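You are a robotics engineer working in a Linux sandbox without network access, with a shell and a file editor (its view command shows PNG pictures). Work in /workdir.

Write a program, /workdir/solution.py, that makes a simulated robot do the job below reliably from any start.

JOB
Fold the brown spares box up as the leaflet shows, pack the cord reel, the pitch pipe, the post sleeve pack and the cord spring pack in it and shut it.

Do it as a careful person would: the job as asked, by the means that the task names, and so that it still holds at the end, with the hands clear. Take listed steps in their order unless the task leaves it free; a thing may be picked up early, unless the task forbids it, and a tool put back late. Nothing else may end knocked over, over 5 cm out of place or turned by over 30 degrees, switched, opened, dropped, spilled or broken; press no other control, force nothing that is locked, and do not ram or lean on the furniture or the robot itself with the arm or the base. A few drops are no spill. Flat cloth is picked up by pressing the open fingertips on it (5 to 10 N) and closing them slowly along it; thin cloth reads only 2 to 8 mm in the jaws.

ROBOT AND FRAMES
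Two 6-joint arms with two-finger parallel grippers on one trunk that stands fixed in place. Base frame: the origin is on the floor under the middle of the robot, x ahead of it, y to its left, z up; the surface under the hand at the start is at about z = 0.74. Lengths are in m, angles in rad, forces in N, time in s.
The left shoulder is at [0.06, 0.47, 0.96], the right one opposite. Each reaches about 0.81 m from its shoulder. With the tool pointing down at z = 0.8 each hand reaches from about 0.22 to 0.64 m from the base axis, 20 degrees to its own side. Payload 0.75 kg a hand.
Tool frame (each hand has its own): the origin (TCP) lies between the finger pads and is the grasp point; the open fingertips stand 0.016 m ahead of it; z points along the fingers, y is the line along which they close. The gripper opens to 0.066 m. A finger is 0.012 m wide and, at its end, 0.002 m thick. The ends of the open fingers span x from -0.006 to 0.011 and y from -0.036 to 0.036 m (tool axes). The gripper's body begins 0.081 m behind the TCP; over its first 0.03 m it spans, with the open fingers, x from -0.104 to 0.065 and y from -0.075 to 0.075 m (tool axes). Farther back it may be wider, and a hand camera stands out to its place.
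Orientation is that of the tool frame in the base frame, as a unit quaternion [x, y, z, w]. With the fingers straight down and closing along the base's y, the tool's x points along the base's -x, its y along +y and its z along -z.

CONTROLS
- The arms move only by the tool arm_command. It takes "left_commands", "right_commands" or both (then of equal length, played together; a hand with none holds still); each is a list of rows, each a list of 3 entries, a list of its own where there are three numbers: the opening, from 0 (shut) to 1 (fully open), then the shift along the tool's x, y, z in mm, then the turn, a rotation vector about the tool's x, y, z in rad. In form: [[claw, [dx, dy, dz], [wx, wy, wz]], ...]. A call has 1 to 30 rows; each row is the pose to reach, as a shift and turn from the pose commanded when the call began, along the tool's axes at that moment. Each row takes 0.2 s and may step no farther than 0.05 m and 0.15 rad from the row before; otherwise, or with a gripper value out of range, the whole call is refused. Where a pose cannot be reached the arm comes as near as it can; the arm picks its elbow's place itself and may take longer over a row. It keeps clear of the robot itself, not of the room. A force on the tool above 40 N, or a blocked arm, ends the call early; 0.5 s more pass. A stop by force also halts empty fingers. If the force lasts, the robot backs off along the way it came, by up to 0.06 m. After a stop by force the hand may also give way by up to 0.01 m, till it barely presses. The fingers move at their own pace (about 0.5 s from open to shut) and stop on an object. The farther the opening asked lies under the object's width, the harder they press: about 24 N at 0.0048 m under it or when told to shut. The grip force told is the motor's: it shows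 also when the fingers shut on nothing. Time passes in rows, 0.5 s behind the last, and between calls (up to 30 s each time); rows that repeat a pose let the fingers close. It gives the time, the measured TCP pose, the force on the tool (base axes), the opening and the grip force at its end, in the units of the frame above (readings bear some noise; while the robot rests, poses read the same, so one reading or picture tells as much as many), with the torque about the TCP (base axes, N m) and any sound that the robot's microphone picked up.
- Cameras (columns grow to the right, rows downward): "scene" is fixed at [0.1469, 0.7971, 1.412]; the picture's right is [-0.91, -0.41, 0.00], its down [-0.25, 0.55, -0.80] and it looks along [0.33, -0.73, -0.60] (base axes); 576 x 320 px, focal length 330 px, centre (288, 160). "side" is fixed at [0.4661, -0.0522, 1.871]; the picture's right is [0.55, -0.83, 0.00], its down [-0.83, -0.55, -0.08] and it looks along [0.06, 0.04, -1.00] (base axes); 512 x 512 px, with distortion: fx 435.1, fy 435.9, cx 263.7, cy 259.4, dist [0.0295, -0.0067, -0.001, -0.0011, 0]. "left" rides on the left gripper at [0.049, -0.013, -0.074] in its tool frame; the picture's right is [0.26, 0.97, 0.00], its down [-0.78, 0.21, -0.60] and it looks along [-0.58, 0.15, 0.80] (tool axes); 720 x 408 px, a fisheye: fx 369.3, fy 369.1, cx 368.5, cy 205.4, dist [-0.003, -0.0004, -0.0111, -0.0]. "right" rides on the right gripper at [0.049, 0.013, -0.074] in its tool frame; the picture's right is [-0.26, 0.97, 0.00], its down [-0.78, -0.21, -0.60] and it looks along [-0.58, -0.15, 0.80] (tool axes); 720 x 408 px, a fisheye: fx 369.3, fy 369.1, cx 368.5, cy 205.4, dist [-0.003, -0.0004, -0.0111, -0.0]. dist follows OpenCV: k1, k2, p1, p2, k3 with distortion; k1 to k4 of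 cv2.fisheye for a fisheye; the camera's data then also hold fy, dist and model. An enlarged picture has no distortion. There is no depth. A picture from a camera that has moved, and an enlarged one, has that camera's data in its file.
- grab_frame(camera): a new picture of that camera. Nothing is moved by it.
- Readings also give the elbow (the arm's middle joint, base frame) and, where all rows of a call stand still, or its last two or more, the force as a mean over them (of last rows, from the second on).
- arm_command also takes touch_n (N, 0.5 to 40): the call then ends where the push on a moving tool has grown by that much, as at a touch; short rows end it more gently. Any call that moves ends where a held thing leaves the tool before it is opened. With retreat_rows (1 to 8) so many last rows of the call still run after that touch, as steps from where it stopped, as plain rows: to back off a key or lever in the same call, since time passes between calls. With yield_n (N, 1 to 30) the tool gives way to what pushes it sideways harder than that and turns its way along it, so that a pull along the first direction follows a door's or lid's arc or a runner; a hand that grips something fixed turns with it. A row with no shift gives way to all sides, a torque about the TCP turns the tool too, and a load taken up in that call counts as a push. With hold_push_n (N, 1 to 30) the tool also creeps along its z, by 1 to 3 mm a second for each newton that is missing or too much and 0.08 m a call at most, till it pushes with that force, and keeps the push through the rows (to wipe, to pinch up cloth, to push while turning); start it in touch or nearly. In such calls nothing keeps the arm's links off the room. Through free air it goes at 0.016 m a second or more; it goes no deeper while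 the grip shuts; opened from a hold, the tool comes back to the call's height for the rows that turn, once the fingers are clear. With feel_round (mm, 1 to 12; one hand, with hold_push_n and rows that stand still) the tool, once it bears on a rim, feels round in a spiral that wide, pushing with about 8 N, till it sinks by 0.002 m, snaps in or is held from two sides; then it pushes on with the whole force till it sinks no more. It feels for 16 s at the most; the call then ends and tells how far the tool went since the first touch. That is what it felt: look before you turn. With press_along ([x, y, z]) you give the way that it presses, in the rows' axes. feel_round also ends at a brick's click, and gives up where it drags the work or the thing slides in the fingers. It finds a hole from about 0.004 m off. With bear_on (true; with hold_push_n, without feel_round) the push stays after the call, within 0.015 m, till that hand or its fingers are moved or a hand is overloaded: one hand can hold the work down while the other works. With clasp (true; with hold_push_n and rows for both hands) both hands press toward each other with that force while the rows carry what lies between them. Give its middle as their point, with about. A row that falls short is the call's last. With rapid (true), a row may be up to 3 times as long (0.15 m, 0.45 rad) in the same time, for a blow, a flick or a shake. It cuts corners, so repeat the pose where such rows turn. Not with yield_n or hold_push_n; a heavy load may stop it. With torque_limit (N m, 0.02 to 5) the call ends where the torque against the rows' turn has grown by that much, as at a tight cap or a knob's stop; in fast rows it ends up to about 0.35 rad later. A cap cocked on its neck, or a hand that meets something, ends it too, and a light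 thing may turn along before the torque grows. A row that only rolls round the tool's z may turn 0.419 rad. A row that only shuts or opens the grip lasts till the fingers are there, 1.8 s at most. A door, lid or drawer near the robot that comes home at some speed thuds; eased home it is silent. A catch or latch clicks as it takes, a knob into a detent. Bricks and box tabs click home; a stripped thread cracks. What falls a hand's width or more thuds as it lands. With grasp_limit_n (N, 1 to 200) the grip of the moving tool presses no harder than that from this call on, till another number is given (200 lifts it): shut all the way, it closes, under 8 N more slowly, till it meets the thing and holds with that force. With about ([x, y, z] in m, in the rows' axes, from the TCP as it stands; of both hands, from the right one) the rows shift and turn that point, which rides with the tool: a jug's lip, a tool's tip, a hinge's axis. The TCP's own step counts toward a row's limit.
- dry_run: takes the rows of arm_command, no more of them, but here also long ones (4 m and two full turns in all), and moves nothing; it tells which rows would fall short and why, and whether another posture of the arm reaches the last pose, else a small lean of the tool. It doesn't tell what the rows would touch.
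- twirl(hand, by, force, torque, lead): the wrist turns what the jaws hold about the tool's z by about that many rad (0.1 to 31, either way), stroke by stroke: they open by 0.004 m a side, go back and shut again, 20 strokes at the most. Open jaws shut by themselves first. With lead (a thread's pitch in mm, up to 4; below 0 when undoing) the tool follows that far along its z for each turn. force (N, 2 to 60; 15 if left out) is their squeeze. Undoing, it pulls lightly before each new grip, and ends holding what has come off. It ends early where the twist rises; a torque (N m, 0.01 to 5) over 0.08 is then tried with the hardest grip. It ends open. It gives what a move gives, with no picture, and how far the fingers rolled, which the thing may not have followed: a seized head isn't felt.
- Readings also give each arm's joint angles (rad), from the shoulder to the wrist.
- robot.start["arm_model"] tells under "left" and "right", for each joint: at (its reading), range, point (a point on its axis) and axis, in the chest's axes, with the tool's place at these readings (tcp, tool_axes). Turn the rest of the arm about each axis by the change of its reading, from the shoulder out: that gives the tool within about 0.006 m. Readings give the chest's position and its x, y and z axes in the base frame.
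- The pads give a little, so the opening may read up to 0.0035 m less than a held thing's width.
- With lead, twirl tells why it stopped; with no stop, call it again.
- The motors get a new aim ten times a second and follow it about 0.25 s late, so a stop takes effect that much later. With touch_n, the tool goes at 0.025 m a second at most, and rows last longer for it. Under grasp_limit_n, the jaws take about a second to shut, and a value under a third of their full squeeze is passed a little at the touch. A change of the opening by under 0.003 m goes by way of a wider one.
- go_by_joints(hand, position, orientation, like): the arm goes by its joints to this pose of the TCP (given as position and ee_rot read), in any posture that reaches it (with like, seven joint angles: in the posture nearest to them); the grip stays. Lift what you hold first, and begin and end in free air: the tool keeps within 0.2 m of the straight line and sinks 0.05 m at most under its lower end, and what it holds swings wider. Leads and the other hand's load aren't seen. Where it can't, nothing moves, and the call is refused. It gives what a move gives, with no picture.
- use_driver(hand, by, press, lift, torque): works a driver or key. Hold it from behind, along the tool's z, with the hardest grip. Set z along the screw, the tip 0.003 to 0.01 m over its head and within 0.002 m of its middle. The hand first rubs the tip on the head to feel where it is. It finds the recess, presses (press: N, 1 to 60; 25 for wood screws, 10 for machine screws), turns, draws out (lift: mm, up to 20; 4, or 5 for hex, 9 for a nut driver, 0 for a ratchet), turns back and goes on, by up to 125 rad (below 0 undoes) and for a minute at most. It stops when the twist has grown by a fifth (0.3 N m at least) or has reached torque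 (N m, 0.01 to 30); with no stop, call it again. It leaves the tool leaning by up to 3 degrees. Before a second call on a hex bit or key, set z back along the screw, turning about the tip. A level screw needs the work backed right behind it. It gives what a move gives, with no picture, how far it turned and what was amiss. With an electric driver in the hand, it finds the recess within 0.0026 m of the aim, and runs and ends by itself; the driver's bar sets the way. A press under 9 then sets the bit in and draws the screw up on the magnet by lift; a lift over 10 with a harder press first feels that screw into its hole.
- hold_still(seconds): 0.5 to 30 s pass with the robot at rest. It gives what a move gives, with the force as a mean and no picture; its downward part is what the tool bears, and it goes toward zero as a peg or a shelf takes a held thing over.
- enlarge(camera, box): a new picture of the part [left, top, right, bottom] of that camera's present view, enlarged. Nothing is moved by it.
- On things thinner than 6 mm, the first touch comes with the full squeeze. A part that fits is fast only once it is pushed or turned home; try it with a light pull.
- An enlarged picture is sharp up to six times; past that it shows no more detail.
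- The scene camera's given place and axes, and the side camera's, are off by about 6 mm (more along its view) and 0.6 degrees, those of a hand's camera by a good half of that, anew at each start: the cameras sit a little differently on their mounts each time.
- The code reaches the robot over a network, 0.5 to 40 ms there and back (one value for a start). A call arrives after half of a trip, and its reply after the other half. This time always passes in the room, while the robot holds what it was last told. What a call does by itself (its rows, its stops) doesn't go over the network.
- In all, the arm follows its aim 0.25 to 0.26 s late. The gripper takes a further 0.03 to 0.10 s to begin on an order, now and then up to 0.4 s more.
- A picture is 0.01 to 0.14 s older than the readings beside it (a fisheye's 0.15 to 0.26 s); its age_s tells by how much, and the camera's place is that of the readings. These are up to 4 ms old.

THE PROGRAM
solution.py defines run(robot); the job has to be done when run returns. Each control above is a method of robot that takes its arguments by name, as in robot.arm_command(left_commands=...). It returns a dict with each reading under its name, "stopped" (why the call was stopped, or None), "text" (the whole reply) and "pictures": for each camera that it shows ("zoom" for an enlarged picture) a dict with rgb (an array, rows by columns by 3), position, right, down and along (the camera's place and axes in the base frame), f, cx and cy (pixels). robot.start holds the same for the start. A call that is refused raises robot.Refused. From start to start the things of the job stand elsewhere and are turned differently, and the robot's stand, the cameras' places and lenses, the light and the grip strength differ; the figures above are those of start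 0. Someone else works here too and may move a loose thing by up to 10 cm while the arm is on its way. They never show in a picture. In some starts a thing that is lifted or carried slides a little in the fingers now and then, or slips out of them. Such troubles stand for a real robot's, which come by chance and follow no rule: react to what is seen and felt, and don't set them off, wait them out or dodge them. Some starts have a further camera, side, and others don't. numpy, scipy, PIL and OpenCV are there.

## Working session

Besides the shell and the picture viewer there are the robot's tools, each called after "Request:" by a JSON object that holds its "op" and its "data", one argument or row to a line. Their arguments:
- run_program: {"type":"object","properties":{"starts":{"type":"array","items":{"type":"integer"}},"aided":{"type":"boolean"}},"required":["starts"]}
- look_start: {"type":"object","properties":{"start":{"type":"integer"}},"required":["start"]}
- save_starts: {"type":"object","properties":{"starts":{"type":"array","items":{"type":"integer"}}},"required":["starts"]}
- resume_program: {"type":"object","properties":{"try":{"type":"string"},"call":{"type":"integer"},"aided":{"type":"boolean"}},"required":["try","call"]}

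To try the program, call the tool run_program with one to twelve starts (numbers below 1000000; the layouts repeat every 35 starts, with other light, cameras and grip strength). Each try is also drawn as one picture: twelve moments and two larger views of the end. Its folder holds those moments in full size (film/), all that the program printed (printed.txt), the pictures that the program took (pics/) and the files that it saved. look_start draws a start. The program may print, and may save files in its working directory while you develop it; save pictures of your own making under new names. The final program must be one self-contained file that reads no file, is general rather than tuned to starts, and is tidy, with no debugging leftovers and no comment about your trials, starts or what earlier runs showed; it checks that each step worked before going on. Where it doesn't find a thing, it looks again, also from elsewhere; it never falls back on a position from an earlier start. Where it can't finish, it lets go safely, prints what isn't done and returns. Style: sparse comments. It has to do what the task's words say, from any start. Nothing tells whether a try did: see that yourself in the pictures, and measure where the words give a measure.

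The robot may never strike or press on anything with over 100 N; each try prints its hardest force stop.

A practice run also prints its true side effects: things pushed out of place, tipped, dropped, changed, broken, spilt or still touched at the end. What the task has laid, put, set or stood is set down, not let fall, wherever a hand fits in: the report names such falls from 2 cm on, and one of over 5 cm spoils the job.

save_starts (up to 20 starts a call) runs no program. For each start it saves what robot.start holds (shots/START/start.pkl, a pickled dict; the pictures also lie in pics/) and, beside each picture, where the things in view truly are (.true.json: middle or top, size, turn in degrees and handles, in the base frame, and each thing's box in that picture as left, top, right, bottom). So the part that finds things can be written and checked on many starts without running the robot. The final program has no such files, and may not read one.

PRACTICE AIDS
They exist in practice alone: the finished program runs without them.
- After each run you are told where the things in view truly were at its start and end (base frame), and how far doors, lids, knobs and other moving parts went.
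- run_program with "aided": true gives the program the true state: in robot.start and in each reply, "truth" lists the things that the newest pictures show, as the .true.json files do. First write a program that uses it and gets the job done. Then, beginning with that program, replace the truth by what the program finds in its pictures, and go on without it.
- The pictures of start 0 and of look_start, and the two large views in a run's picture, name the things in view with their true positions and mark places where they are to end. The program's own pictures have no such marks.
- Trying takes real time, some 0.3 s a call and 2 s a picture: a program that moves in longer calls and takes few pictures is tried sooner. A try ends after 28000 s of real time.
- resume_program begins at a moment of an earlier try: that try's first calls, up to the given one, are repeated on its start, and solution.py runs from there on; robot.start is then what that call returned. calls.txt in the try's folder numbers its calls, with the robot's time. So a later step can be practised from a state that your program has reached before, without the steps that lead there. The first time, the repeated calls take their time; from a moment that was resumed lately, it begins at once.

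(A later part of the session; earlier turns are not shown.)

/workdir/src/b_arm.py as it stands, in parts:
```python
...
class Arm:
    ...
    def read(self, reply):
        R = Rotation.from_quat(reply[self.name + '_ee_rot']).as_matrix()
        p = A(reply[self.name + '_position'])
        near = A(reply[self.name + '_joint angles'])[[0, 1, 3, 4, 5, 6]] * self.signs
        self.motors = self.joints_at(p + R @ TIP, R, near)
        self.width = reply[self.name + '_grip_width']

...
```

```bash
cd /workdir; head -3 runs/098_start115/calls.txt | cut -c1-400; wc -l runs/098_start115/calls.txt; grep -n -i "stop" runs/098_start115/calls.txt | cut -c1-300 | head; cat dev/stub.py; cat dev/dev*.py 2>/dev/null | head -150; ls dev
```

```text
1 0.9 s go_by_joints
2 1.6 s go_by_joints
3 4.9 s arm_command
326 runs/098_start115/calls.txt
import sys; sys.path.insert(0,'/workdir/dev')
from devlib import *
def run(robot):
    dev_run(robot,trust=False,pics=False,notes=True,stop='side up')
import glob,sys,pickle,time,os,traceback
SRC=os.environ.get('SRC','/workdir/src')
exec(compile(''.join(open(f).read() for f in sorted(glob.glob(SRC+'/*.py'))),'/tmp/all.py','exec'))
from scipy.spatial import cKDTree
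np.set_printoptions(precision=4,suppress=True,linewidth=200)
OPT=dict(trust=False,pics=False,notes=True,stop=None,skip=0)
def r1(v,n=1): return str(np.round(A(v,float),n).tolist()).replace(',','')
class Spy:
    def __init__(s,robot,n=0): s.r=robot; s.start=robot.start; s.Refused=robot.Refused; s.n=n; s.truth={}; s.fresh=set(); s.clock=0; s.note(robot.start)
    def note(s,r):
        if r.get('truth'): s.fresh=set()
        for t in r.get('truth') or []:
            k=t['name'].replace('brown spares box ',''); s.truth[k]=t; s.fresh.add(k)
        for l in r.get('text','').split('\n'):
            if l and not(l.startswith(('left','right','clock','chest','taken','stops so far')) and 'short' not in l or 'times; it has' in l): print('   >>',s.n,l[:200])
        if 'clock' in r: s.clock=r['clock']
    def __getattr__(s,name):
        def f(**k):
            s.n+=1; r=getattr(s.r,name)(**k); s.note(r); return r
        return f
LONG={'right side':'side','left side':'side','right front ear':'front_ear','left front ear':'front_ear','right back ear':'back_ear','left back ear':'back_ear','front wall':'front_wall','wall top':'wall_top','inner wall':'inner_wall','back wall':'back_wall','lid':'lid','lid flap':'flap','right lid wing':'wing','left lid wing':'wing'}
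def short(n): return ''.join(w[0] for w in n.split('_')).upper() if '_' in n and n not in('front_wall','far_wing') else {'front_wall':'FRONT','far_wing':'FWG'}.get(n,n)
def true_angles(rig,mirror,fresh=True):
    out={}
    for k,t in rig.robot.truth.items():
        if k in LONG and(not fresh or k in rig.robot.fresh):
            pre=('far_' if(mirror>0)==k.startswith('right') else 'near_') if k.startswith(('left','right')) else ''
            out[pre+LONG[k]]=t['now']
    return out
def true_pose(rig):
    T=rig.robot.truth; t=T['brown spares box']; yaw=rad(t['yaw'])
    ks=[k for k in('lid flap','lid','back wall','front wall') if k in rig.robot.fresh and abs(T[k]['pivot'][2]-0.7415)<0.002]
    if ks:
        k=ks[0]; d=(A(T[k]['pivot'])-t['centre'])*(-1 if k=='front wall' else 1); y2=np.arctan2(d[1],d[0])-np.pi/2
        if abs(wrap(y2-yaw))<rad(0.8): yaw+=np.clip(wrap(y2-yaw),-rad(0.5),rad(0.5))
    return A([*t['centre'][:2],yaw])
def aided(rig): return 'brown spares box' in getattr(rig.robot,'truth',{})
def pose_err(rig,box):
    e=box.pose-true_pose(rig); e[2]=wrap(e[2]); return e*[1000,1000,57.3]
def plain(v): return(v.name,{k:x for k,x in v.data.items()},None if v.arm is None else v.motors)
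def unplain(p,errors,sight={}):
    arm=None
    if p[2] is not None:
        arm=Arm(p[0]); arm.motors=p[2]; m=sight.get(p[0],True); arm.sight=m is True or cv2.imdecode(m,0)>0
    return View(p[1],p[0],arm,errors[p[0]])
def dump(self,kind,views,**extra):
    rig=self.rig
    if aided(rig): extra.update(true=true_pose(rig),angles=true_angles(rig,self.box.mirror),old=true_angles(rig,self.box.mirror,False),items={n:rig.robot.truth.get(n) for n,_,_ in ITEMS})
    V=[(n,{**d,'rgb':cv2.imencode('.webp',d['rgb'],[cv2.IMWRITE_WEBP_QUALITY,101])[1]},m) for n,d,m in map(plain,views)]
    pickle.dump(dict(views=V,errors=rig.errors,state=self.box.state,mirror=self.box.mirror,todo=self.todo,sight={a.name:a.sight is True or cv2.imencode('.png',a.sight*np.uint8(255))[1] for a in rig.arms},**extra),open(f'{kind}_{rig.robot.n:04d}.pk','wb'))
def load(path):
    d=pickle.load(open(path,'rb')); d['views']=[unplain((n,{**p,'rgb':cv2.imdecode(p['rgb'],1)},m),d['errors'],d.get('sight',{})) for n,p,m in d['views']]
    for v in d['views']:
        if v.arm and v.name in d.get('sight',{}): v.arm.sight=d['sight'][v.name] is True or cv2.imdecode(d['sight'][v.name],0)>0
    d['box']=Box(d['state'],d['mirror']); return d
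def _note(self,tag,arm,cam='scene',pic=False,shape=None):
    if not OPT['notes'] or isinstance(self.rig,Rehearsal): return
    rig=self.rig; box=self.box; p=box.local(arm.pose[0]); e=p-box.local(arm.aim[0]); more=''
    if pic and OPT['pics']: rig.overview(arm.pose[0]+A(list(product(*[(-.09,.09)]*3))))
    elif cam and OPT['pics'] and aided(rig): rig.call('grab_frame',camera='scene')
    if OPT['pics'] and aided(rig) and(cam or pic): more=' '.join(f'{short(k)}={v:.0f}' for k,v in true_angles(rig,box.mirror).items() if abs(v-box[k])>2.5 or k in OPT.get("show",()))+' d'+r1(-pose_err(rig,box))
    print(f'    [{rig.robot.n}] {tag}: p',r1(p,0),'err',r1(e),'F',r1(box.local(box.at(0,0)+arm.felt*MM),0),'w %.1f N %.0f'%(arm.width*1000,arm.squeeze),more)
def _note_near(self,views):
    b,res=exactly(views,self.box); d=self.box.local(b.at(0,0))
    print(f'    [{self.rig.robot.n}] near: misfit {misfit(views,self.box,0):.3f} shift',r1([*d[:2],np.degrees(b.pose[2]-self.box.pose[2])]),len(res))
    dump(self,'near',views)
def _note_cal(self,views,misses):
    rig=self.rig; print(f'  [{rig.robot.n}] cal n={len(misses)} med={np.median(misses):.2f}',r1(self.box.pose,3),'err '+r1(pose_err(rig,self.box)) if aided(rig) else '')
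    for n,e in rig.errors.items(): print('     ',n,r1(e*1000,0))
    dump(self,'cal',views)
def _note_fit(self,views,loose,misses):
    rig=self.rig; b=self.box; T=true_angles(rig,b.mirror) if aided(rig) else {}
    names=[n for n in PANELS if n in loose or abs(T.get(n,b[n])-b[n])>5]
    print(f'  [{rig.robot.n}] t={rig.robot.clock:.0f} fit',r1([b.pose[0]*1000,b.pose[1]*1000,np.degrees(b.pose[2])]),'err '+r1(pose_err(rig,b)) if aided(rig) else '',' '.join(f'{short(n)}={b[n]:.0f}'+(f'({T[n]:.0f})' if n in T else '') for n in names),f'n={np.sum(misses<1.5)}/{len(misses)} mis={misfit(views,b):.3f}')
    dump(self,'fit',views,loose=loose,before=self.__dict__.get('before'))
    if OPT['trust'] and T:
        bad={n:a for n,a in T.items() if abs(a-b[n])>7 and n not in('wall_top','inner_wall')}
        if bad: print('     TRUTH used for',list(bad)); self.box=b.bent(**bad)
        if np.abs(pose_err(rig,b)*[1,1,3]).max()>9: print('     TRUTH used for pose'); e=pose_err(rig,b)/[1000,1000,57.3]; self.box=self.box.placed(b.pose-e)
def _note_failed(self,f): print(f'  [{self.rig.robot.n}] FAILED:',f)
def _note_item(self,tag,item,yaw=None):
    T=getattr(self.rig.robot,'truth',{}).get(item.name); s=''
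    if yaw is not None:
        s=r1(item.p[:2],3)
        if T: s+=' err '+r1([*(item.p-T['centre'])[:2]*1000,np.degrees(wrap(2*(item.yaw-rad(T['yaw'])))/2)*(not item.round)])+f" tilt {T['tilt']}"
    if yaw is not None or OPT['notes']: print(f'    [{self.rig.robot.n}] {tag}',s)
def _sees(self,box,arms):
    views=[self.look(a) for a in arms]; _note_near(self.job,views); return misfit(views,box,0)<0.06
Rig.sees=_sees
Folder.note=_note; Job.note_cal=_note_cal; Job.note_fit=_note_fit; Job.note_failed=_note_failed; Packer.note_item=_note_item
_settle,_find=Rig.settle,Item.find
def settle(self,*arms,**k):
    before=[(a.way.copy(),a.aim_q-a.q,np.linalg.norm(a.pose[0]-a.aim[0])) for a in arms]; _settle(self,*arms,**k)
    with open('settle.txt','a') as f:
        for a,(w,m,e) in zip(arms,before): print(self.robot.n,a.side,*np.round(np.r_[a.aim_q,w,m*1000,e*1000,np.linalg.norm(a.pose[0]-a.aim[0])*1000],2),file=f)
def find(self,views):
    ok=_find(self,views); job=OPT.get('job')
    if job:
        if len(views)==1: dump(job,'item',views,item=self.name)
        if ok: job.note_item(f'{self.name} found ({self.score:.2f})',self,0)
        else: print('    ',self.name,'not found in',len(views),round(self.score,2))
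    return ok
Rig.settle,Item.find=settle,find
class Halt(Exception): pass
def checkpoint(job,what):
    rig=job.rig; r=rig.robot
    w=watched(rig)
    if w: print('        ',w)
    print(f'[{r.n}] t={r.clock:.0f} real={time.time()-T0:.0f} {what}')
    if isinstance(r,Spy) and not isinstance(r.r,Fake):
        sc=rig.scene; rig.robot=None; rig.scene=plain(sc)
        pickle.dump((job,r.n,r.truth),open(f'state_{r.n:04d}.pkl','wb')); rig.robot=r; rig.scene=sc
    if OPT['stop'] and OPT['stop'] in what: raise Halt()
_repeat,_handle,_measure=Job.attempt,Job.handle,Job.measure
def repeat(self,what,action,*a,**k):
    def act():
        if not isinstance(self.rig,Rehearsal): checkpoint(self,what)
        action()
    return _repeat(self,what,act,*a,**k)
def handle(self,item,what,action,done):
    def act(): checkpoint(self,what); action()
    return _handle(self,item,what,act,done)
def measure(self,*a,**k):
    self.before=self.box.state; return _measure(self,*a,**k)
Job.attempt,Job.handle,Job.measure=repeat,handle,measure
T0=time.time()
def resumed(robot):
    best=[]
    for f in sorted(glob.glob('/workdir/runs/*/state_*.pkl'),reverse=True):
        job,n,truth=pickle.load(open(f,'rb'))
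        if sum(np.abs(a.chain(a.motors)[0]-robot.start[a.name+'_position']).sum() for a in job.rig.arms)<0.002 and abs(job.__dict__.get('clock',robot.start['clock'])-robot.start['clock'])<12:
            print('resumed',f); job.rig.robot=Spy(robot,n); job.rig.robot.truth={**truth,**job.rig.robot.truth}; job.rig.scene=unplain(job.rig.scene,job.rig.errors); return job
    raise RuntimeError('no state')
_cp=checkpoint
def checkpoint(job,what): job.clock=job.rig.robot.clock; _cp(job,what)
def dev_run(robot,**opt):
    OPT.update(opt); out=sys.stdout; sys.stdout=open('log.txt','w',buffering=1); end='done'
    job=resumed(robot) if robot.start['clock']>3 else Job(Spy(robot))
    OPT['job']=job.rig.job=job; parts=['begin','fold_tray','fold_lid','pack','shut']
    try:
        if OPT.get('first'): OPT['first'](job)
        for p in parts[parts.index(job.__dict__.get('part','begin')):]: job.part=p; getattr(job,p)()
        checkpoint(job,'END')
    except Halt: end='halted'
    except (Failed,robot.Refused) as f: end=f'not done: {job.todo} ({f})'; traceback.print_exc(limit=-2,file=sys.stdout); job.rig.let_go(job.free_height())
    except Exception: end='crash'; traceback.print_exc(file=sys.stdout)
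    print(end,f't={job.rig.robot.clock:.0f} real={time.time()-T0:.0f}'); print(end,file=out)

def _grid(x,y,z,step=14):
    ax=[np.linspace(a,b,max(2,int(np.ceil((b-a)/step))+1)) for a,b in(x,y,z)]
__pycache__
calfit.py
cam.py
closes.py
devlib.py
drags.py
fakerun.py
fit0.py
kin.py
layouts.pkl
layouts.py
lib0.py
mont.py
old
probe.py
reach.py
set_063.pk
set_064.pk
set_065.pk
set_066.pk
show.py
slits.py
src_062
stub.py
sub.py
tile.py
windows.py
wings.py
```

```bash
cd /workdir; cat src/b_arm.py
```

```text
# ---------------------------------------------------------------- arms

UPPER, FORE, HAND, ELBOW_BEND = 0.3059, 0.3, 0.1997, 0.1974
TIP = A([0.003, 0.0, 0.016])
Q_LOW = A([-3.0, -1.75, 0.45, -2.6, 0.2, -2.95])
Q_HIGH = A([3.0, 1.19, 3.0, 2.6, 2.15, 2.95])
STIFFNESS = A([150.0, 200.0, 200.0, 40.0, 60.0, 20.0])
FULL_OPEN = 0.066
PLATFORM = A([0.18, 0, 0.833])
# fingers, rail, both cameras and wrist, as spans in mm from the fingertips
BLOCKS = [((-15, 15), (-45, 45), (-75, -30)), ((-25, 22), (-75, 75), (-130, -97)), ((-107, -55), (-22, 22), (-145, -105)),
          ((27, 62), (-30, 30), (-125, -88)), ((-28, 25), (-30, 30), (-235, -130))]
BODY = A([p for block in BLOCKS for p in product(*(np.linspace(a, b, 2 + (b - a) // 30) for a, b in block))]) * MM


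def off_platform(points):
    return np.hypot(*np.maximum(points - PLATFORM, 0).T[::2]).min()


class Arm:
    """Poses are those of the shut fingertips, corrected by the calibration."""

    def __init__(self, name):
        self.name = name
        self.side = 1 if name == 'left' else -1
        self.shoulder = A([0.06, 0.47 * self.side, 0.96])
        self.home = A([0.46, 0.39 * self.side, TABLE])
        self.signs = A([-1, 1, 1, -1, 1, -1]) if name == 'left' else np.ones(6)
        self.errors = np.zeros(16)
        self.trim = np.zeros((2, 6))
        self.sight = True

    def chain(self, q):
        base = rot_z(q[0])
        elbow = self.shoulder + base @ rot_y(q[1] + ELBOW_BEND)[:, 2] * UPPER
        fore = base @ rot_y(q[1] + q[2])
        wrist = elbow + fore[:, 2] * FORE
        rolled = fore @ rot_z(q[3])
        R = rolled @ rot_y(q[4]) @ rot_z(q[5])
        points = [self.shoulder, self.shoulder, elbow, wrist, wrist, wrist]
        axes = [Z, base[:, 1], base[:, 1], fore[:, 2], rolled[:, 1], R[:, 2]]
        return wrist + R[:, 2] * HAND, R, points, axes

    def tip(self, q):
        p, R = self.chain(q)[:2]
        return p + R @ TIP, R

    def body(self, q):
        p, R = self.tip(q)
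        return BODY @ R.T + p

    def jacobian(self, q):
        p, R, points, axes = self.chain(q)
        p = p + R @ TIP
        return A([[*cross(a, p - o), *a] for o, a in zip(points, axes)]).T

    def solve(self, p, R):
        """Joints for a pose, with the wrist bent downward; None if there are none."""
        w = p - R @ (TIP + Z * HAND) - self.shoulder
        r = np.hypot(w[0], w[1])
        c = (r * r + w[2] ** 2 - UPPER ** 2 - FORE ** 2) / (2 * UPPER * FORE)
        if abs(c) > 1:
            return None
        bend = np.arccos(c)
        q0 = np.arctan2(w[1], w[0])
        q1 = np.arctan2(r, w[2]) - np.arctan2(FORE * np.sin(bend), UPPER + FORE * c) - ELBOW_BEND
        q2 = bend + ELBOW_BEND
        M = (rot_z(q0) @ rot_y(q1 + q2)).T @ R
        q = A([q0, q1, q2, np.arctan2(M[1, 2], M[0, 2]), np.arccos(min(M[2, 2], 1)), np.arctan2(M[2, 1], -M[2, 0])])
        return q if np.all(q > Q_LOW) and np.all(q < Q_HIGH) else None

    def easy(self, p, R):
        """Joints for a pose that keeps off the limits and off the robot's platform; else None."""
        q = self.solve(p, R)
        return q if q is not None and q[2] > 0.55 and abs(q[5]) < 2.8 and off_platform(self.body(q)) > 0.017 else None

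    def joints_at(self, p, R, near):
        q = near.copy()
        for _ in range(3):
            at, turn = self.tip(q)
            J = self.jacobian(q) * A([1, 1, 1, 0.2, 0.2, 0.2])[:, None]
            miss = np.r_[p - at, 0.2 * log_rot(R @ turn.T)]
            q += np.linalg.solve(J.T @ J + 1e-4 * np.eye(6), J.T @ miss)
        return q

    def load(self, q):
        _, R, points, axes = self.chain(q)
        elbow, wrist = points[2], points[3]
        masses = [(elbow, 0.8), ((elbow + wrist) / 2, 0.9), (wrist, 0.3), (wrist + R @ [-0.015, 0, 0.1], 0.7)]
        return A([sum(-9.81 * m * cross(at - points[j], Z) @ axes[j] for at, m in masses[first:])
                  for j, first in ((1, 0), (2, 1), (3, 3), (4, 3))]) - [7, 3.5, 0, 0]

    def offset(self, q, errors=None, load=None):
        errors = self.errors if errors is None else errors
        d = errors[:6].copy()
        d[1:5] += errors[6:10] * (self.load(q) if load is None else load)
        return d

    @staticmethod
    def slack(load):
        """How far the joints sag behind their aim, and how far friction holds them back either way."""
        sag = np.r_[0, load * [2.24, 1.56, 11.7, 2.0] + [19.0, 5.8, 0, 0], 0]
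        return sag * 1e-3, A([2.8, 17.3 + load[0], 8.6, 3.2, 5.2, 3.0]) * 1e-3

    def read(self, reply):
        R = Rotation.from_quat(reply[self.name + '_ee_rot']).as_matrix()
        p = A(reply[self.name + '_position'])
        near = A(reply[self.name + '_joint angles'])[[0, 1, 3, 4, 5, 6]] * self.signs
        self.motors = self.joints_at(p + R @ TIP, R, near)
        self.width = reply[self.name + '_grip_width']

    @property
    def q(self):
        return self.motors + self.offset(self.motors)

    @property
    def pose(self):
        return self.tip(self.q)

    def within_reach(self, p, R):
        """The place itself, or the nearest at that height that the arm reaches."""
        places = p + np.outer(np.arange(0, 0.21, 0.02), unit((self.home - p) * [1, 1, 0]))
        return next((place for place in places if self.solve(place, R) is not None), p)

    def holding_pose(self):
        """The command that keeps the arm where it is; the robot goes on from it after a stop."""
        return self.chain(self.motors - 0.9 * self.slack(self.load(self.motors))[0])[:2]

    def rest_here(self):
        self.command, self.aim_q, self.aim = self.holding_pose(), self.q, self.pose
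        self.force, self.way = np.zeros(3), np.zeros(6)

    def correct(self, errors):
        self.aim_q = self.aim_q + self.offset(self.aim_q, errors) - self.offset(self.aim_q)
        self.aim, self.errors = self.tip(self.aim_q), errors

    def command_for(self, q, force):
        """Motor aim that brings the joints to q through friction, pressing with force."""
        step = q - self.aim_q
        self.way = np.clip(self.way + step / 0.002, -1, 1)
        self.aim_q = q
        load = self.load(q)
        (sag, play), (up, down) = self.slack(load), self.trim
        lead = (up + down) / 2 - sag + self.way * ((up - down) / 2 + play)
        press = self.jacobian(q)[:3].T @ force / STIFFNESS
        return self.chain(q - self.offset(q, load=load) + lead + press)[:2]


class Goal:
    def __init__(self, p=None, R=None, grip=None, force=None):
        self.p, self.R, self.grip, self.force = p, R, grip, force


class Rig:
    def __init__(self, robot):
        self.robot, self.clicks = robot, 0
        self.errors = {name: np.zeros(len(spread)) for name, spread in SPREADS.items()}
        self.scene = View(robot.start['pictures']['scene'], 'scene', None, self.errors['scene'])
        self.left, self.right = self.arms = Arm('left'), Arm('right')
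        for arm in self.arms:
            arm.read(robot.start)
            arm.grip = min(1.0, arm.width / FULL_OPEN)
            arm.rest_here()
        self.reset_commands()

    def call(self, name, **arguments):
        reply = getattr(self.robot, name)(**arguments)
        if 'left_position' in reply:
            for arm in self.arms:
                arm.read(reply)
        self.clicks += reply['text'].count('click')
        return reply

    def rows(self, paths, speed):
        """Cuts the straight pieces between goals into rows of equal number for all arms."""
        now = {a: (*a.aim, a.grip, a.force, a.aim_q) for a in paths}
        rows = {a: [] for a in paths}
        for k in range(max(map(len, paths.values()))):
            ends, n = {}, 1
            for a, path in paths.items():
                g = path[k] if k < len(path) else Goal()
                given = (g.p, g.R, g.grip, g.force)
                p, R, grip, force = (old if new is None else new for old, new in zip(now[a], given))
                turn = log_rot(now[a][1].T @ R)
                ends[a] = A(p, float), turn, grip, A(force, float)
                way = np.linalg.norm(p - now[a][0]) + np.linalg.norm(force - now[a][3]) * MM
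                n = max(n, way / (0.2 * speed), np.linalg.norm(turn) / min(0.13, 1.6 * speed))
            n = int(np.ceil(n))
            for a in paths:
                p0, R0, _, f0, _ = now[a]
                p, turn, grip, force = ends[a]
                for s in np.arange(1, n + 1) / n:
                    at, R = p0 + (p - p0) * s, R0 @ rot(turn * s)
                    q = a.solve(at, R)
                    if q is None:
                        raise Failed(f'the {a.name} hand does not reach {at.round(3)}')
                    now[a] = (at, R, grip, f0 + (force - f0) * s, q)
                    rows[a].append(now[a])
        return rows

    @staticmethod
    def small_steps(commands):
        steps = {a: [] for a in commands}
        last = {a: a.command for a in commands}
        for row in zip(*commands.values()):
            new = dict(zip(commands, row))
            turns = {a: log_rot(last[a][1].T @ new[a][1]) for a in new}
            n = int(np.ceil(max(max(np.linalg.norm(new[a][0] - last[a][0]) / 0.049,
                                    np.linalg.norm(turns[a]) / 0.148, 0.1) for a in new)))
            for a, (p, _, grip) in new.items():
                steps[a] += [(last[a][0] + (p - last[a][0]) * s, last[a][1] @ rot(turns[a] * s), grip)
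                             for s in np.arange(1, n + 1) / n]
            last = new
        return steps

    def play(self, rows, carrying=False, **options):
        """Card that gives way under a finger does not end the move."""
        commands = {a: [(*a.command_for(q, force), grip) for _, _, grip, force, q in rows[a]] for a in rows}
        for a in rows:
            p, R, a.grip, a.force, _ = rows[a][-1]
            a.aim = p, R
        for _ in range(40):
            commands = self.small_steps(commands)
            total = len(next(iter(commands.values())))
            if not total:
                break
            done = int(np.ceil(total / np.ceil(total / 22)))
            arguments = {}
            for a, path in commands.items():
                p0, R0 = a.command
                arguments[a.name + '_commands'] = [[float(grip), (R0.T @ (p - p0) / MM).tolist(), log_rot(R0.T @ R).tolist()]
                                                   for p, R, grip in path[:done]]
                a.command = path[done - 1][:2]
            reply = self.call('arm_command', **arguments, **options)
            stopped = reply['stopped']
            if stopped and 'left the tool' in stopped and not carrying:
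                done = int(re.search(r'in row (\d+)', reply['text']).group(1)) - 1
                for a in self.arms:
                    commands.setdefault(a, [(*a.command, a.grip)] * total)
                    a.command = a.holding_pose()
            elif stopped or 'hand out of reach' in reply['text']:
                for a in self.arms:
                    a.rest_here()
                raise Failed(stopped or 'a hand fell short')
            commands = {a: path[done:] for a, path in commands.items()}

    def move(self, paths, speed=0.15, wait=0, **options):
        rows = self.rows(paths, speed)
        for a in rows:
            rows[a] += rows[a][-1:] * wait
        self.play(rows, **options)

    def go(self, arm, p=None, R=None, grip=None, force=None, **options):
        self.move({arm: [Goal(p, R, grip, force)]}, **options)

    def swing(self, goals, wait=0):
        """In free air: goes to the goals by the joints. One hand waits if the two would come close."""
        steps = {}
        for a, g in goals.items():
            q = a.solve(g.p, g.R)
            if q is None:
                raise Failed(f'the {a.name} hand does not reach {g.p.round(3)}')
            n = max(np.linalg.norm(g.p - a.aim[0]) / 0.045, np.abs(q - a.aim_q).max() / 0.12, 1)
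            steps[a] = np.linspace(a.aim_q, q, int(np.ceil(n)) + 1)
            a.trim[:] = 0
        longest = max(map(len, steps.values()))

        def timed(late, delay):
            return {a: [s[np.clip(k - delay * (a is late), 0, len(s) - 1)] for k in range(1, longest + delay + wait)]
                    for a, s in steps.items()}

        def room(path):
            return min(0.04, *(cdist(*map(Arm.body, path, row)).min() for row in zip(*path.values())))

        path = timed(None, 0)
        if len(goals) > 1 and room(path) < 0.04:
            path = max([path] + [timed(a, delay) for delay in (longest // 2, longest) for a in goals], key=room)
        grips = {a: a.grip if g.grip is None else g.grip for a, g in goals.items()}
        self.play({a: [(*a.tip(q), grips[a], np.zeros(3), q) for q in path[a]] for a in goals})

    def rise(self, *arms, height=0.1):
        low = [a for a in arms if a.aim[0][2] < TABLE + height - 0.01]
        if low:
            self.move({a: [Goal(force=np.zeros(3)), Goal(a.within_reach(A([*a.aim[0][:2], TABLE + height]), a.aim[1]))]
                       for a in low})

    def travel(self, goals, height=0.1):
        """Up, across and straight down to the goals."""
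        self.rise(*goals, height=height)
        self.swing({a: Goal(A([*g.p[:2], max(g.p[2], TABLE + height)]), g.R, g.grip) for a, g in goals.items()})
        self.move({a: [Goal(g.p)] for a, g in goals.items()})

    def settle(self, *arms, within=0.0012):
        """In free air: takes out what friction has left between aim and pose."""
        for _ in range(4):
            off = [a for a in arms if np.linalg.norm(a.pose[0] - a.aim[0]) > within]
            if not off:
                break
            for a in off:
                miss = a.aim_q - a.q
                miss /= max(1, np.abs(miss).max() / 0.014)
                stuck = np.abs(miss) > 0.0012
                a.trim += A([a.way > 0.9, a.way < -0.9]) * stuck * miss * 0.8
                a.way = np.where(stuck, np.sign(miss), a.way)
            self.move({a: [Goal()] for a in off}, wait=1)

    def lag(self, arm, way):
        return (arm.aim[0] - arm.pose[0]) @ way

    def make_up(self, arm, way, most=6):
        """Pushes on along way, by at most that many newtons, till the hand reads as far as it was aimed."""
        for _ in range(3):
            more = min(most, self.lag(arm, way) * 500)
            if more < 0.6:
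                break
            most -= more
            self.go(arm, force=arm.force + way * more, speed=0.03, wait=1)

    def let_go(self, height):
        """Opens what is shut on something, rises, and sets the commanded poses anew."""
        moves = [{a: [Goal(grip=min(1, a.width / FULL_OPEN + 0.25), force=0 * Z)] * 3} for a in self.arms if a.width > 0.0012]
        moves += [{a: [Goal(A([*a.aim[0][:2], z]), force=0 * Z)]} for a in sorted(self.arms, key=lambda a: -a.aim[0][2])
                  for z in np.arange(a.aim[0][2] + 0.05, TABLE + height + 0.05, 0.05)]
        for move in moves:
            try:
                self.move(move, speed=0.1)
            except Failed:
                continue
        self.reset_commands()

    def reset_commands(self):
        """Rows count from the last command, which is only known for sure after a move by the joints."""
        for a in self.arms:
            p, R = a.holding_pose()
            try:
                self.call('go_by_joints', hand=a.name, position=p.tolist(),
                          orientation=Rotation.from_matrix(R).as_quat().tolist(),
                          like=np.insert(a.motors * a.signs, 2, 0).tolist())
            except self.robot.Refused:
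                continue
            a.rest_here()
            a.command = p, R

    def look(self, arm):
        picture = self.call('grab_frame', camera=arm.name)['pictures'][arm.name]
        return View(picture, arm.name, arm, arm.errors)

    def overview(self, points):
        """The part of the scene camera's picture that holds the points, enlarged."""
        uv, size = self.scene.project(points), self.scene.card.shape[::-1]
        low, high = np.clip(uv.min(0), 0, A(size) - 40), np.clip(uv.max(0), 40, size)
        picture = self.call('enlarge', camera='scene', box=[int(v) for v in (*low, *high)])['pictures']['zoom']
        return View(picture, 'scene', None, self.errors['scene'])

    def look_from(self, goals):
        self.swing(goals, wait=2)
        return [self.look(a) for a in goals]

    def sees(self, box, arms):
        return misfit([self.look(a) for a in arms], box, 0) < 0.06

    def holds(self, arm, least, most):
        return least < arm.width / MM < most


class Rehearsal(Rig):
    """Goes through moves without the robot; fails where an arm lacks reach or room."""

    def __init__(self, rig):
        self.left, self.right = self.arms = deepcopy(rig.arms)
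        self.clicks = rig.clicks

    def play(self, rows, **options):
        for a in rows:
            for *_, q in rows[a][::-2]:
                body = a.body(q)
                if off_platform(body) < 0.014 or np.max(body @ [1, 0, -0.45]) > 0.6 - 0.45 * TABLE:
                    raise Failed(f'the {a.name} hand has no room')
            p, R, a.grip, a.force, a.aim_q = rows[a][-1]
            a.aim = p, R

    def lag(self, arm, way):
        return 0

    def granted(self, *arguments, **options):
        return True

    settle = make_up = sees = holds = granted
```

```bash
cd /workdir; cat > dev/ears.py <<'E'
import re,glob,sys
for f in sorted(sum((glob.glob(f'runs/{p}_*/log.txt') for p in sys.argv[1:]),[])):
    L=open(f).read().split('\n'); last=None; what=''; out=[]
    for l in L:
        m=re.match(r'\[\d+\] t=\d+ real=\d+ (.*)',l)
        if m: what=m.group(1); pin=''
        m=re.search(r'pinch: p \[.*?\] err (\[.*?\]).* w ([\d.]+)',l)
        if m: pin=m.group(1)+m.group(2)
        m=re.search(r'fit \[(\S+) (\S+) (\S+)\] (?:err \[.*?\] )?(.*) n=',l)
        if m:
            p=[float(m.group(k)) for k in (1,2,3)]
            if 'ear' in what and last: out.append(f"{what.split()[2][0]}{what.split()[3][0]} d=({p[0]-last[0]:.0f},{p[1]-last[1]:.0f},{p[2]-last[2]:.1f}) {m.group(4)} {pin}")
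            if 'side up' in what: out.append(m.group(4).split()[0])
            last=p
    print(f.split('/')[1],' | '.join(out))
E
python3 dev/ears.py 088 095 096 097
```

```text
088_start1 ns d=(1,0,0.6) NS=11  | FS=86(87) | ns d=(0,0,0.0) NS=92 NFE=-34(-35) NBE=-34(-34)  | NS=92 | ff d=(1,0,0.0) FFE=92(91) [1.4 -0.5 1.7]21.0 | nf d=(1,-1,-0.1) NFE=92(92) [1.7 0.8 -1.9]21.3 | fb d=(-0,-1,-0.1) FBE=94(93) [-1.1 1.4 -2.8]18.0 | nb d=(2,0,0.1) NBE=96(95) [-0.1 -0.5 0.2]17.7 | nw d=(1,0,-0.4) BW=39 lid=17(20) flap=-12(-17) FWG=89(90) NW=87(88)  | nw d=(-1,3,0.1) BW=39 lid=17(20) flap=-12(-16) FWG=89(90) NW=89(91)  | nw d=(2,-2,0.6) BW=47 lid=53(55) flap=19(20) FWG=109(97) NBE=96(90) NW=95(99) 
088_start11 ns d=(1,0,0.1) NS=11  | FS=88 | ns d=(2,1,-0.1) NS=92 NFE=-36(-36) NBE=-36(-36)  | NS=92 | ff d=(0,-0,0.0) FFE=90(92) [1.3 -0.5 1.3]21.0 | nf d=(0,-1,-0.1) NFE=88(91) [0.9 0.1 0.3]21.3 | fb d=(-1,0,-0.5) FBE=96(95) [-0.6 -1.7 0.5]17.8 | nb d=(0,1,0.2) NBE=94(96) [-0.1 -1.0 0.2]17.8 | nw d=(0,1,0.5) BW=40 lid=13(13) flap=-11(-8) FWG=92(92) NW=102(95)  | nw d=(1,-0,0.0) BW=46 lid=52(54) flap=24(24) FWG=106(101) NW=102(97) 
088_start12 ns d=(2,-2,0.3) NS=10  | FS=86(88) | ns d=(1,0,-0.1) NS=90(90) NFE=-26(-31) NBE=-30(-31)  | NS=90(90) | ff d=(-1,-0,0.0) FFE=92(92) [1.1 0.2 1.6]20.8 | nf d=(0,-1,-0.1) NFE=92(92) [0.7 1.5 -0.4]21.4
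088_start13 ns d=(1,-1,-0.3) NS=11  | FS=88(89) | ns d=(1,0,-0.1) NS=90(90) NFE=10(-30) NBE=-26(-30)  | NS=90(90) | ff d=(-0,-0,0.0) FFE=92(91) NFE=10(-30) [0.4 -0.3 0.1]20.8 | nf d=(5,-4,-0.2) NFE=92(93) [2.7 1.7 0.4]21.3 | fb d=(-1,-0,-0.4) FBE=92(93) [-0.8 2.2 -1.2]17.9 | nb d=(1,1,0.1) NBE=92(93) [-0.1 0.3 -0.3]18.4 | nw d=(0,0,-0.7) BW=43 lid=8(12) flap=-17(-15) FWG=98(97) NW=82(86)  | nw d=(7,-1,-0.2) BW=41 lid=9(12) flap=-17(-15) FWG=97(97) NW=87(91)  | nw d=(3,0,0.3) BW=45 lid=20(20) flap=79(77) FWG=96(97) NW=85(91) 
088_start14 ns d=(2,-2,0.4) NS=11  | FS=90 | ns d=(2,-1,-0.2) NS=92 NFE=8(-34) NBE=-30(-34)  | NS=92 | ff d=(-0,0,0.0) FFE=92(91) NFE=8(-34) [0.7 -1.1 0.8]20.8 | nf d=(9,-6,0.2) NFE=98(95) [1.0 0.3 -0.4]20.8 | fb d=(-1,-0,-0.2) FBE=94(95) [0.5 1.0 -1.1]17.8 | nb d=(1,1,0.1) NBE=94(95) [-0.2 -0.9 -1.3]17.8 | nw d=(3,-1,1.0) BW=37 lid=22(23) flap=-19(-17) FWG=95(96) NW=91(94) 
088_start15 ns d=(1,-0,0.5) NS=11  | FS=86(88) | ns d=(0,0,-0.1) NS=92(92) NFE=-38(-37) NBE=-38(-37)  | NS=92(92) | ff d=(-0,0,0.3) FFE=90(90) [0.3 -1.5 -2.2]21.0 | nf d=(2,0,-0.3) NFE=92(92) [3.2 1.2 0.0]20.7 | fb d=(-0,-0,-0.6) FBE=94(93) [-1.4 1.2 -2.0]18.5 | nb d=(1,1,0.3) NBE=94(94) [1.0 -2.6 -0.9]18.5 | nw d=(-1,2,-0.1) BW=39 lid=13(16) flap=-6(-9) FWG=88(89) NW=88(90)  | nw d=(1,-0,0.5) BW=40 lid=13(16) flap=-5(-8) FWG=88(89) NW=101(99) 
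088_start2 ns d=(0,-1,-0.4) NS=10  | FS=84(85) | ns d=(2,1,-0.3) NS=88(88) NFE=-22(-22) NBE=-24(-22)  | NS=88(88) | ff d=(-0,-1,0.0) FFE=92(90) [0.0 -2.0 -1.2]21.1 | nf d=(0,-14,9.6) NFE=50(52) [3.6 -9.7 -5.4]21.3 | nf d=(0,1,0.0) NFE=92(92) [-1.7 -2.0 -1.7]20.8 | fb d=(-1,-2,-0.7) FBE=94(94) [-1.4 0.7 -0.6]17.8 | nb d=(1,1,0.2) NBE=92(95) [1.6 0.8 -2.8]18.1 | nw d=(-0,0,0.0) BW=41 lid=9(12) flap=-14(-16) FWG=92(94) NW=85(87)  | nw d=(-2,1,0.2) BW=41 lid=10(12) flap=-16(-16) FWG=92(94) NW=91(93) 
088_start24 ns d=(0,0,0.2) NS=11  | FS=90(91) | ns d=(2,-2,0.2) NS=92 NFE=-36(-38) NBE=-40(-38)  | NS=92 | ff d=(0,0,0.0) FFE=90(92) [0.3 1.7 2.5]21.0 | nf d=(1,-0,0.0) NFE=90(92) [1.6 -0.2 -1.9]21.1 | fb d=(-1,0,0.3) FBE=92(93) [-0.8 0.8 2.5]17.9 | nb d=(1,-1,-0.2) NBE=94(94) [1.5 -0.4 -1.4]18.6 | nw d=(-0,-3,-0.1) BW=42 lid=11(13) flap=-16(-16) FWG=97(97) NW=86(89)  | nw d=(1,1,-0.4) BW=42 lid=12(13) flap=-18(-16) FWG=97(97) NW=87(92) 
088_start3 ns d=(-0,-1,0.2) NS=10  | FS=88(88) | ns d=(1,1,0.0) NS=92(91) NFE=-36(-34) NBE=-34(-34)  | NS=92(91) | ff d=(-1,-0,0.1) FFE=92(92) [-0.2 1.7 -1.0]20.8 | nf d=(0,-1,-0.1) NFE=92(92) [1.2 1.7 0.1]21.3 | fb d=(-2,-2,-1.8) FBE=96(96) [1.3 -0.6 -1.8]17.8 | nb d=(2,1,0.1) NBE=92(94) [1.4 0.1 1.3]18.1 | nw d=(9,-2,-0.2) BW=43 lid=10(12) flap=-19(-15) FWG=94(95) NW=88(90)  | nw d=(3,-2,-0.2) BW=43 lid=12(13) flap=-18(-15) FWG=94(95) NW=102(94) 
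088_start4 ns d=(1,-0,0.4) NS=11  | FS=88 | ns d=(2,1,-0.2) NS=94(92) NFE=-38(-38) NBE=-40(-38)  | NS=94(92) | ff d=(-0,-0,0.0) FFE=92(92) [1.1 0.4 2.5]21.4 | nf d=(2,2,0.1) NS=94(88) NFE=92(92) [1.8 -0.1 0.1]20.6 | fb d=(-1,0,-0.4) FBE=94(95) [-0.7 0.3 -2.0]18.0 | nb d=(1,1,0.2) NBE=92(94) [1.0 -1.0 0.4]18.0 | nw d=(3,2,0.1) BW=40 lid=17(19) flap=-17(-18) FWG=93(94) NW=83(86)  | nw d=(3,0,0.2) BW=40 lid=17(19) flap=-22(-18) FWG=94(94) NW=93(96) 
088_start8 ns d=(1,0,0.4) NS=12  | FS=90 | ns d=(2,1,-0.1) NS=92 NFE=-36(-34) NBE=-36(-34)  | NS=92 | ff d=(-0,-1,0.0) FFE=90(91) [0.4 0.2 -0.5]21.0 | nf d=(1,-0,-0.2) NFE=90(91) [1.4 1.4 0.4]21.3 | fb d=(-0,0,-0.1) FBE=96(95) [0.3 -0.5 0.1]17.8 | nb d=(2,1,0.3) NBE=94(94) [2.5 -1.0 -0.6]17.8 | nw d=(-4,6,-0.9) BW=39 lid=13(13) flap=-13(-14) FWG=90(92) NW=99(92) 
088_start9 ns d=(0,1,0.0) NS=0  | ns d=(1,-0,0.5) NS=11  | FS=86 | ns d=(2,1,0.5) NS=90 NFE=-28(-27) NBE=-26(-27)  | NS=90 | ff d=(0,-0,0.0) FFE=90(90) [0.8 -2.4 0.2]20.9 | nf d=(-0,0,-0.1) NFE=90(90) [-0.0 -1.6 -1.7]21.7 | fb d=(-2,0,-0.6) FBE=92(92) [-2.3 2.3 -1.9]17.9 | nb d=(0,1,0.2) NBE=94(95) [0.1 -0.1 -3.4]17.9 | nw d=(-3,1,-0.5) BW=43 lid=11(14) flap=-13(-14) FWG=96(96) NW=86(88)  | nw d=(-1,2,-0.7) BW=43 lid=11(14) flap=-11(-13) FWG=95(96) NW=87(89) 
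095_start51 ns d=(0,2,0.9) NS=12  | FS=86(86) | ns d=(0,-0,0.0) NS=92(90) NFE=-32(-32) NBE=-32(-32)  | NS=92(90) | ff d=(0,1,0.0) FFE=90(91) [0.2 -0.7 -0.1]21.1 | nf d=(2,-0,-0.3) NFE=92(92) [2.6 1.2 1.0]21.1 | fb d=(-1,0,-0.1) FBE=94(95) [0.0 -0.7 -1.1]18.0 | nb d=(1,2,0.3) NBE=94(94) [1.0 -0.4 -2.1]18.0 | nw d=(1,3,-0.1) BW=39 lid=11(12) flap=-22(-15) FWG=95(97) NW=99(95) 
095_start52 ns d=(2,0,0.9) NS=11  | FS=86(87) | ns d=(0,-0,0.0) NS=92(90) NFE=-32(-31) NBE=-32(-31)  | NS=92(90) | ff d=(-0,-0,0.1) FFE=92(91) [-0.2 0.8 -2.4]20.9 | nf d=(0,0,0.0) NS=92(86) NFE=92(92) [2.1 0.8 -0.2]21.0 | fb d=(0,-0,-0.1) FBE=94(95) [0.4 -0.8 -1.0]17.8 | nb d=(1,1,0.2) NBE=92(94) [1.3 -0.7 -1.1]18.1 | nw d=(-0,4,-1.0) BW=37 lid=18(20) flap=-18(-17) FWG=84(85) NW=90(91)  | nw d=(4,3,0.5) BW=35 lid=19(21) flap=75(72) FWG=84(86) NW=89(91)  | nw d=(2,2,0.2) BW=32 lid=21(21) flap=74(72) FWG=88(89) NW=102(91) 
095_start55 ns d=(1,-0,0.1) NS=11  | FS=86(88) | ns d=(2,1,-0.2) NS=92(92) NFE=-36(-35) NBE=-36(-35)  | NS=92(92) | ff d=(0,-0,0.1) FFE=92(91) [0.4 -0.7 -0.8]21.0 | nf d=(1,-0,0.0) NFE=90(91) [1.9 0.3 0.7]21.0 | fb d=(-1,0,-0.1) FBE=96(94) [-0.2 1.0 -2.8]18.0 | nb d=(2,1,0.1) NBE=92(93) [1.5 0.3 -1.2]18.5 | nw d=(-1,3,0.0) BW=40 lid=13(16) flap=-7(-3) FWG=100(100) NW=101(93) 
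095_start56 ns d=(2,-1,0.4) NS=10  | FS=90 | ns d=(1,1,0.2) NS=92 NFE=-36(-36) NBE=-36(-36)  | NS=92 | ff d=(2,1,0.0) FFE=92(92) [-0.1 0.9 -0.5]20.8 | nf d=(2,1,-0.2) NFE=92(91) [2.1 0.8 0.6]21.3 | fb d=(-0,0,0.1) FBE=94(96) [-0.5 0.4 -1.9]17.9 | nb d=(2,1,0.1) NBE=94(95) [1.3 -1.8 -0.2]17.7 | nw d=(4,-2,-0.2) BW=43 lid=12(14) flap=-4(-3) FWG=96(97) NW=88(91) 
095_start57 ns d=(1,4,1.6) NS=-0  | ns d=(-0,-1,0.0) NS=10  | FS=90 | ns d=(2,1,-0.1) NS=92 NFE=-40(-38) NBE=-38(-38)  | NS=92 | ff d=(1,2,0.0) FFE=90(91) [1.0 -1.2 0.2]21.0 | nf d=(2,1,-0.2) NFE=92(92) [2.1 -0.7 -0.4]20.9 | fb d=(-1,1,-0.2) FBE=96(97) [0.9 -0.3 0.6]17.7 | nb d=(3,0,0.3) NBE=92(94) [2.9 1.4 -0.5]18.2 | nw d=(-1,2,-0.7) BW=40 lid=17(18) flap=-21(-17) FWG=95(96) NW=101(91) 
095_start58 ns d=(0,1,0.5) NS=11  | FS=84(86) | ns d=(1,-0,-0.1) NS=92 NFE=-36(-37) NBE=-36(-37)  | NS=92 | ff d=(1,1,0.0) FFE=90(91) [0.9 -1.8 -0.6]20.8 | nf d=(1,0,-0.2) NFE=90(91) [1.9 0.1 -0.8]21.2 | fb d=(-1,0,-0.2) FBE=94(95) [-0.1 -0.2 0.1]17.6 | nb d=(1,1,0.1) NBE=92(95) [-0.1 0.4 -1.3]17.6 | nw d=(-3,1,-0.9) BW=41 lid=10(12) flap=-13(-16) FWG=96(98) NW=84(86)  | nw d=(-1,1,-0.1) BW=40 lid=11(12) flap=-14(-16) FWG=94(98) NW=102(99) 
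095_start60 ns d=(0,-2,-0.5) NS=10  | FS=86(86) | ns d=(0,1,0.1) NS=86 NFE=-10(-13) NBE=-12(-13)  | NS=86 | ff d=(0,0,0.1) FFE=94(91) [0.8 -0.0 -0.2]21.1 | nf d=(2,-1,-0.5) NFE=92(92) [1.8 -0.1 0.7]21.3 | fb d=(-1,-2,-0.5) FBE=92(92) [0.7 2.6 0.6]18.5 | nb d=(0,0,0.0) NBE=96(96) [-0.1 0.8 -0.0]18.2 | nw d=(4,0,0.5) BW=39 lid=21(22) flap=-18(-16) FWG=97(97) NW=88(92) 
095_start61 ns d=(2,-1,0.5) NS=10  | FS=90(90) | ns d=(2,-0,0.0) NS=92(91) NFE=-34(-32) NBE=-34(-32)  | NS=92(91) | ff d=(1,0,0.0) FFE=90(91) [2.1 -0.7 -1.6]20.9 | nf d=(1,-0,-0.1) NFE=92(92) [1.6 2.4 0.0]21.2 | fb d=(-0,-1,0.0) FBE=96(95) [-0.1 -2.4 0.4]17.7 | nb d=(1,2,0.3) NBE=94(94) [0.4 -0.1 -3.7]18.0 | nw d=(-2,-2,0.7) BW=45 lid=13(16) flap=-13(-16) FWG=91(93) NW=104(97) 
095_start62 ns d=(1,-2,-0.2) NS=10  | FS=86 | ns d=(1,0,0.0) NS=90(89) NFE=-28(-27) NBE=-24(-27)  | NS=90(89) | ff d=(1,1,0.1) FFE=92(91) [0.4 0.0 -1.1]21.2 | nf d=(1,-0,-0.2) NFE=92(91) [0.9 0.7 -0.6]21.2 | fb d=(-1,-0,-0.5) FBE=92(93) [-1.6 1.5 -0.8]17.9 | nb d=(0,2,0.2) NBE=94(94) [2.3 -1.0 -0.2]18.1 | nw d=(2,0,-0.4) BW=41 lid=12(13) flap=-0(2) FWG=98(100) NW=86(88)  | nw d=(-1,2,-0.1) BW=40 lid=12(13) flap=-0(1) FWG=98(99) NW=90(92) 
095_start63 ns d=(-0,-1,-0.5) NS=0  | ns d=(1,1,0.4) NS=10  | FS=88(90) | ns d=(2,-0,-0.2) NS=90(90) NFE=-30(-31) NBE=-30(-31)  | NS=90(90) | ff d=(0,1,0.2) FFE=92(91) [-1.0 0.4 -2.2]21.1 | nf d=(1,-0,-0.2) NFE=90(92) [-0.2 0.3 -1.6]20.9 | fb d=(-1,-0,-0.3) FBE=90(91) [-0.8 1.0 -0.8]18.1 | nb d=(1,0,0.1) NBE=100(94) [0.2 -0.7 -0.3]18.1 | nw d=(-1,3,0.2) BW=39 lid=14(15) flap=-18(-16) FWG=91(93) NBE=100(94) NW=83(87)  | nw d=(2,-1,0.2) BW=42 lid=13(15) flap=-18(-16) FWG=92(93) NBE=100(94) NW=90(93) 
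095_start64 ns d=(1,0,0.5) NS=10  | FS=88(89) | ns d=(1,-0,-0.1) NS=92(91) NFE=-36(-34) NBE=-34(-34)  | NS=92(91) | ff d=(0,0,0.0) FFE=92(92) [1.4 0.1 0.2]20.7 | nf d=(1,0,-0.1) NFE=92(91) [1.9 0.8 -1.3]21.5 | fb d=(-1,-0,-0.2) FBE=94(95) [-0.8 -0.0 -0.6]17.8 | nb d=(0,1,0.0) NBE=92(94) [1.5 0.0 -1.3]18.1 | nw d=(3,-5,2.0) BW=43 lid=13(15) flap=-15(-16) FWG=90(91) NW=102(96) 
095_start65 ns d=(1,-1,0.1) NS=11  | FS=86 | ns d=(2,1,0.1) NS=90 NFE=-32(-31) NBE=-34(-31)  | NS=90 | ff d=(-0,-0,0.0) FFE=92(90) [0.5 -0.8 -0.8]21.3 | nf d=(1,-1,-0.3) NFE=92(91) [1.5 0.9 -0.5]21.1 | fb d=(-2,1,-0.5) FBE=94(95) [-0.6 0.4 0.3]18.0 | nb d=(1,1,0.3) NBE=94(94) [1.5 -0.2 -0.9]18.0 | nw d=(1,1,0.5) BW=42 lid=13(13) flap=-17(-16) FWG=94(96) NW=106(100) 
096_start57 ns d=(1,-1,0.5) NS=-0  | ns d=(-0,2,0.4) NS=-1  | ns d=(-1,1,0.1) NS=-0  | ns d=(-1,1,0.1) NS=-0  | ns d=(-2,2,0.0) NS=-0 
096_start63 ns d=(1,0,0.2) NS=11 
097_start52 ns d=(1,2,0.7) NS=11 
097_start57 ns d=(-0,-3,-0.9) NS=10 
097_start58 ns d=(1,1,0.6) NS=12 
097_start63 ns d=(1,0,0.6) NS=12 
```

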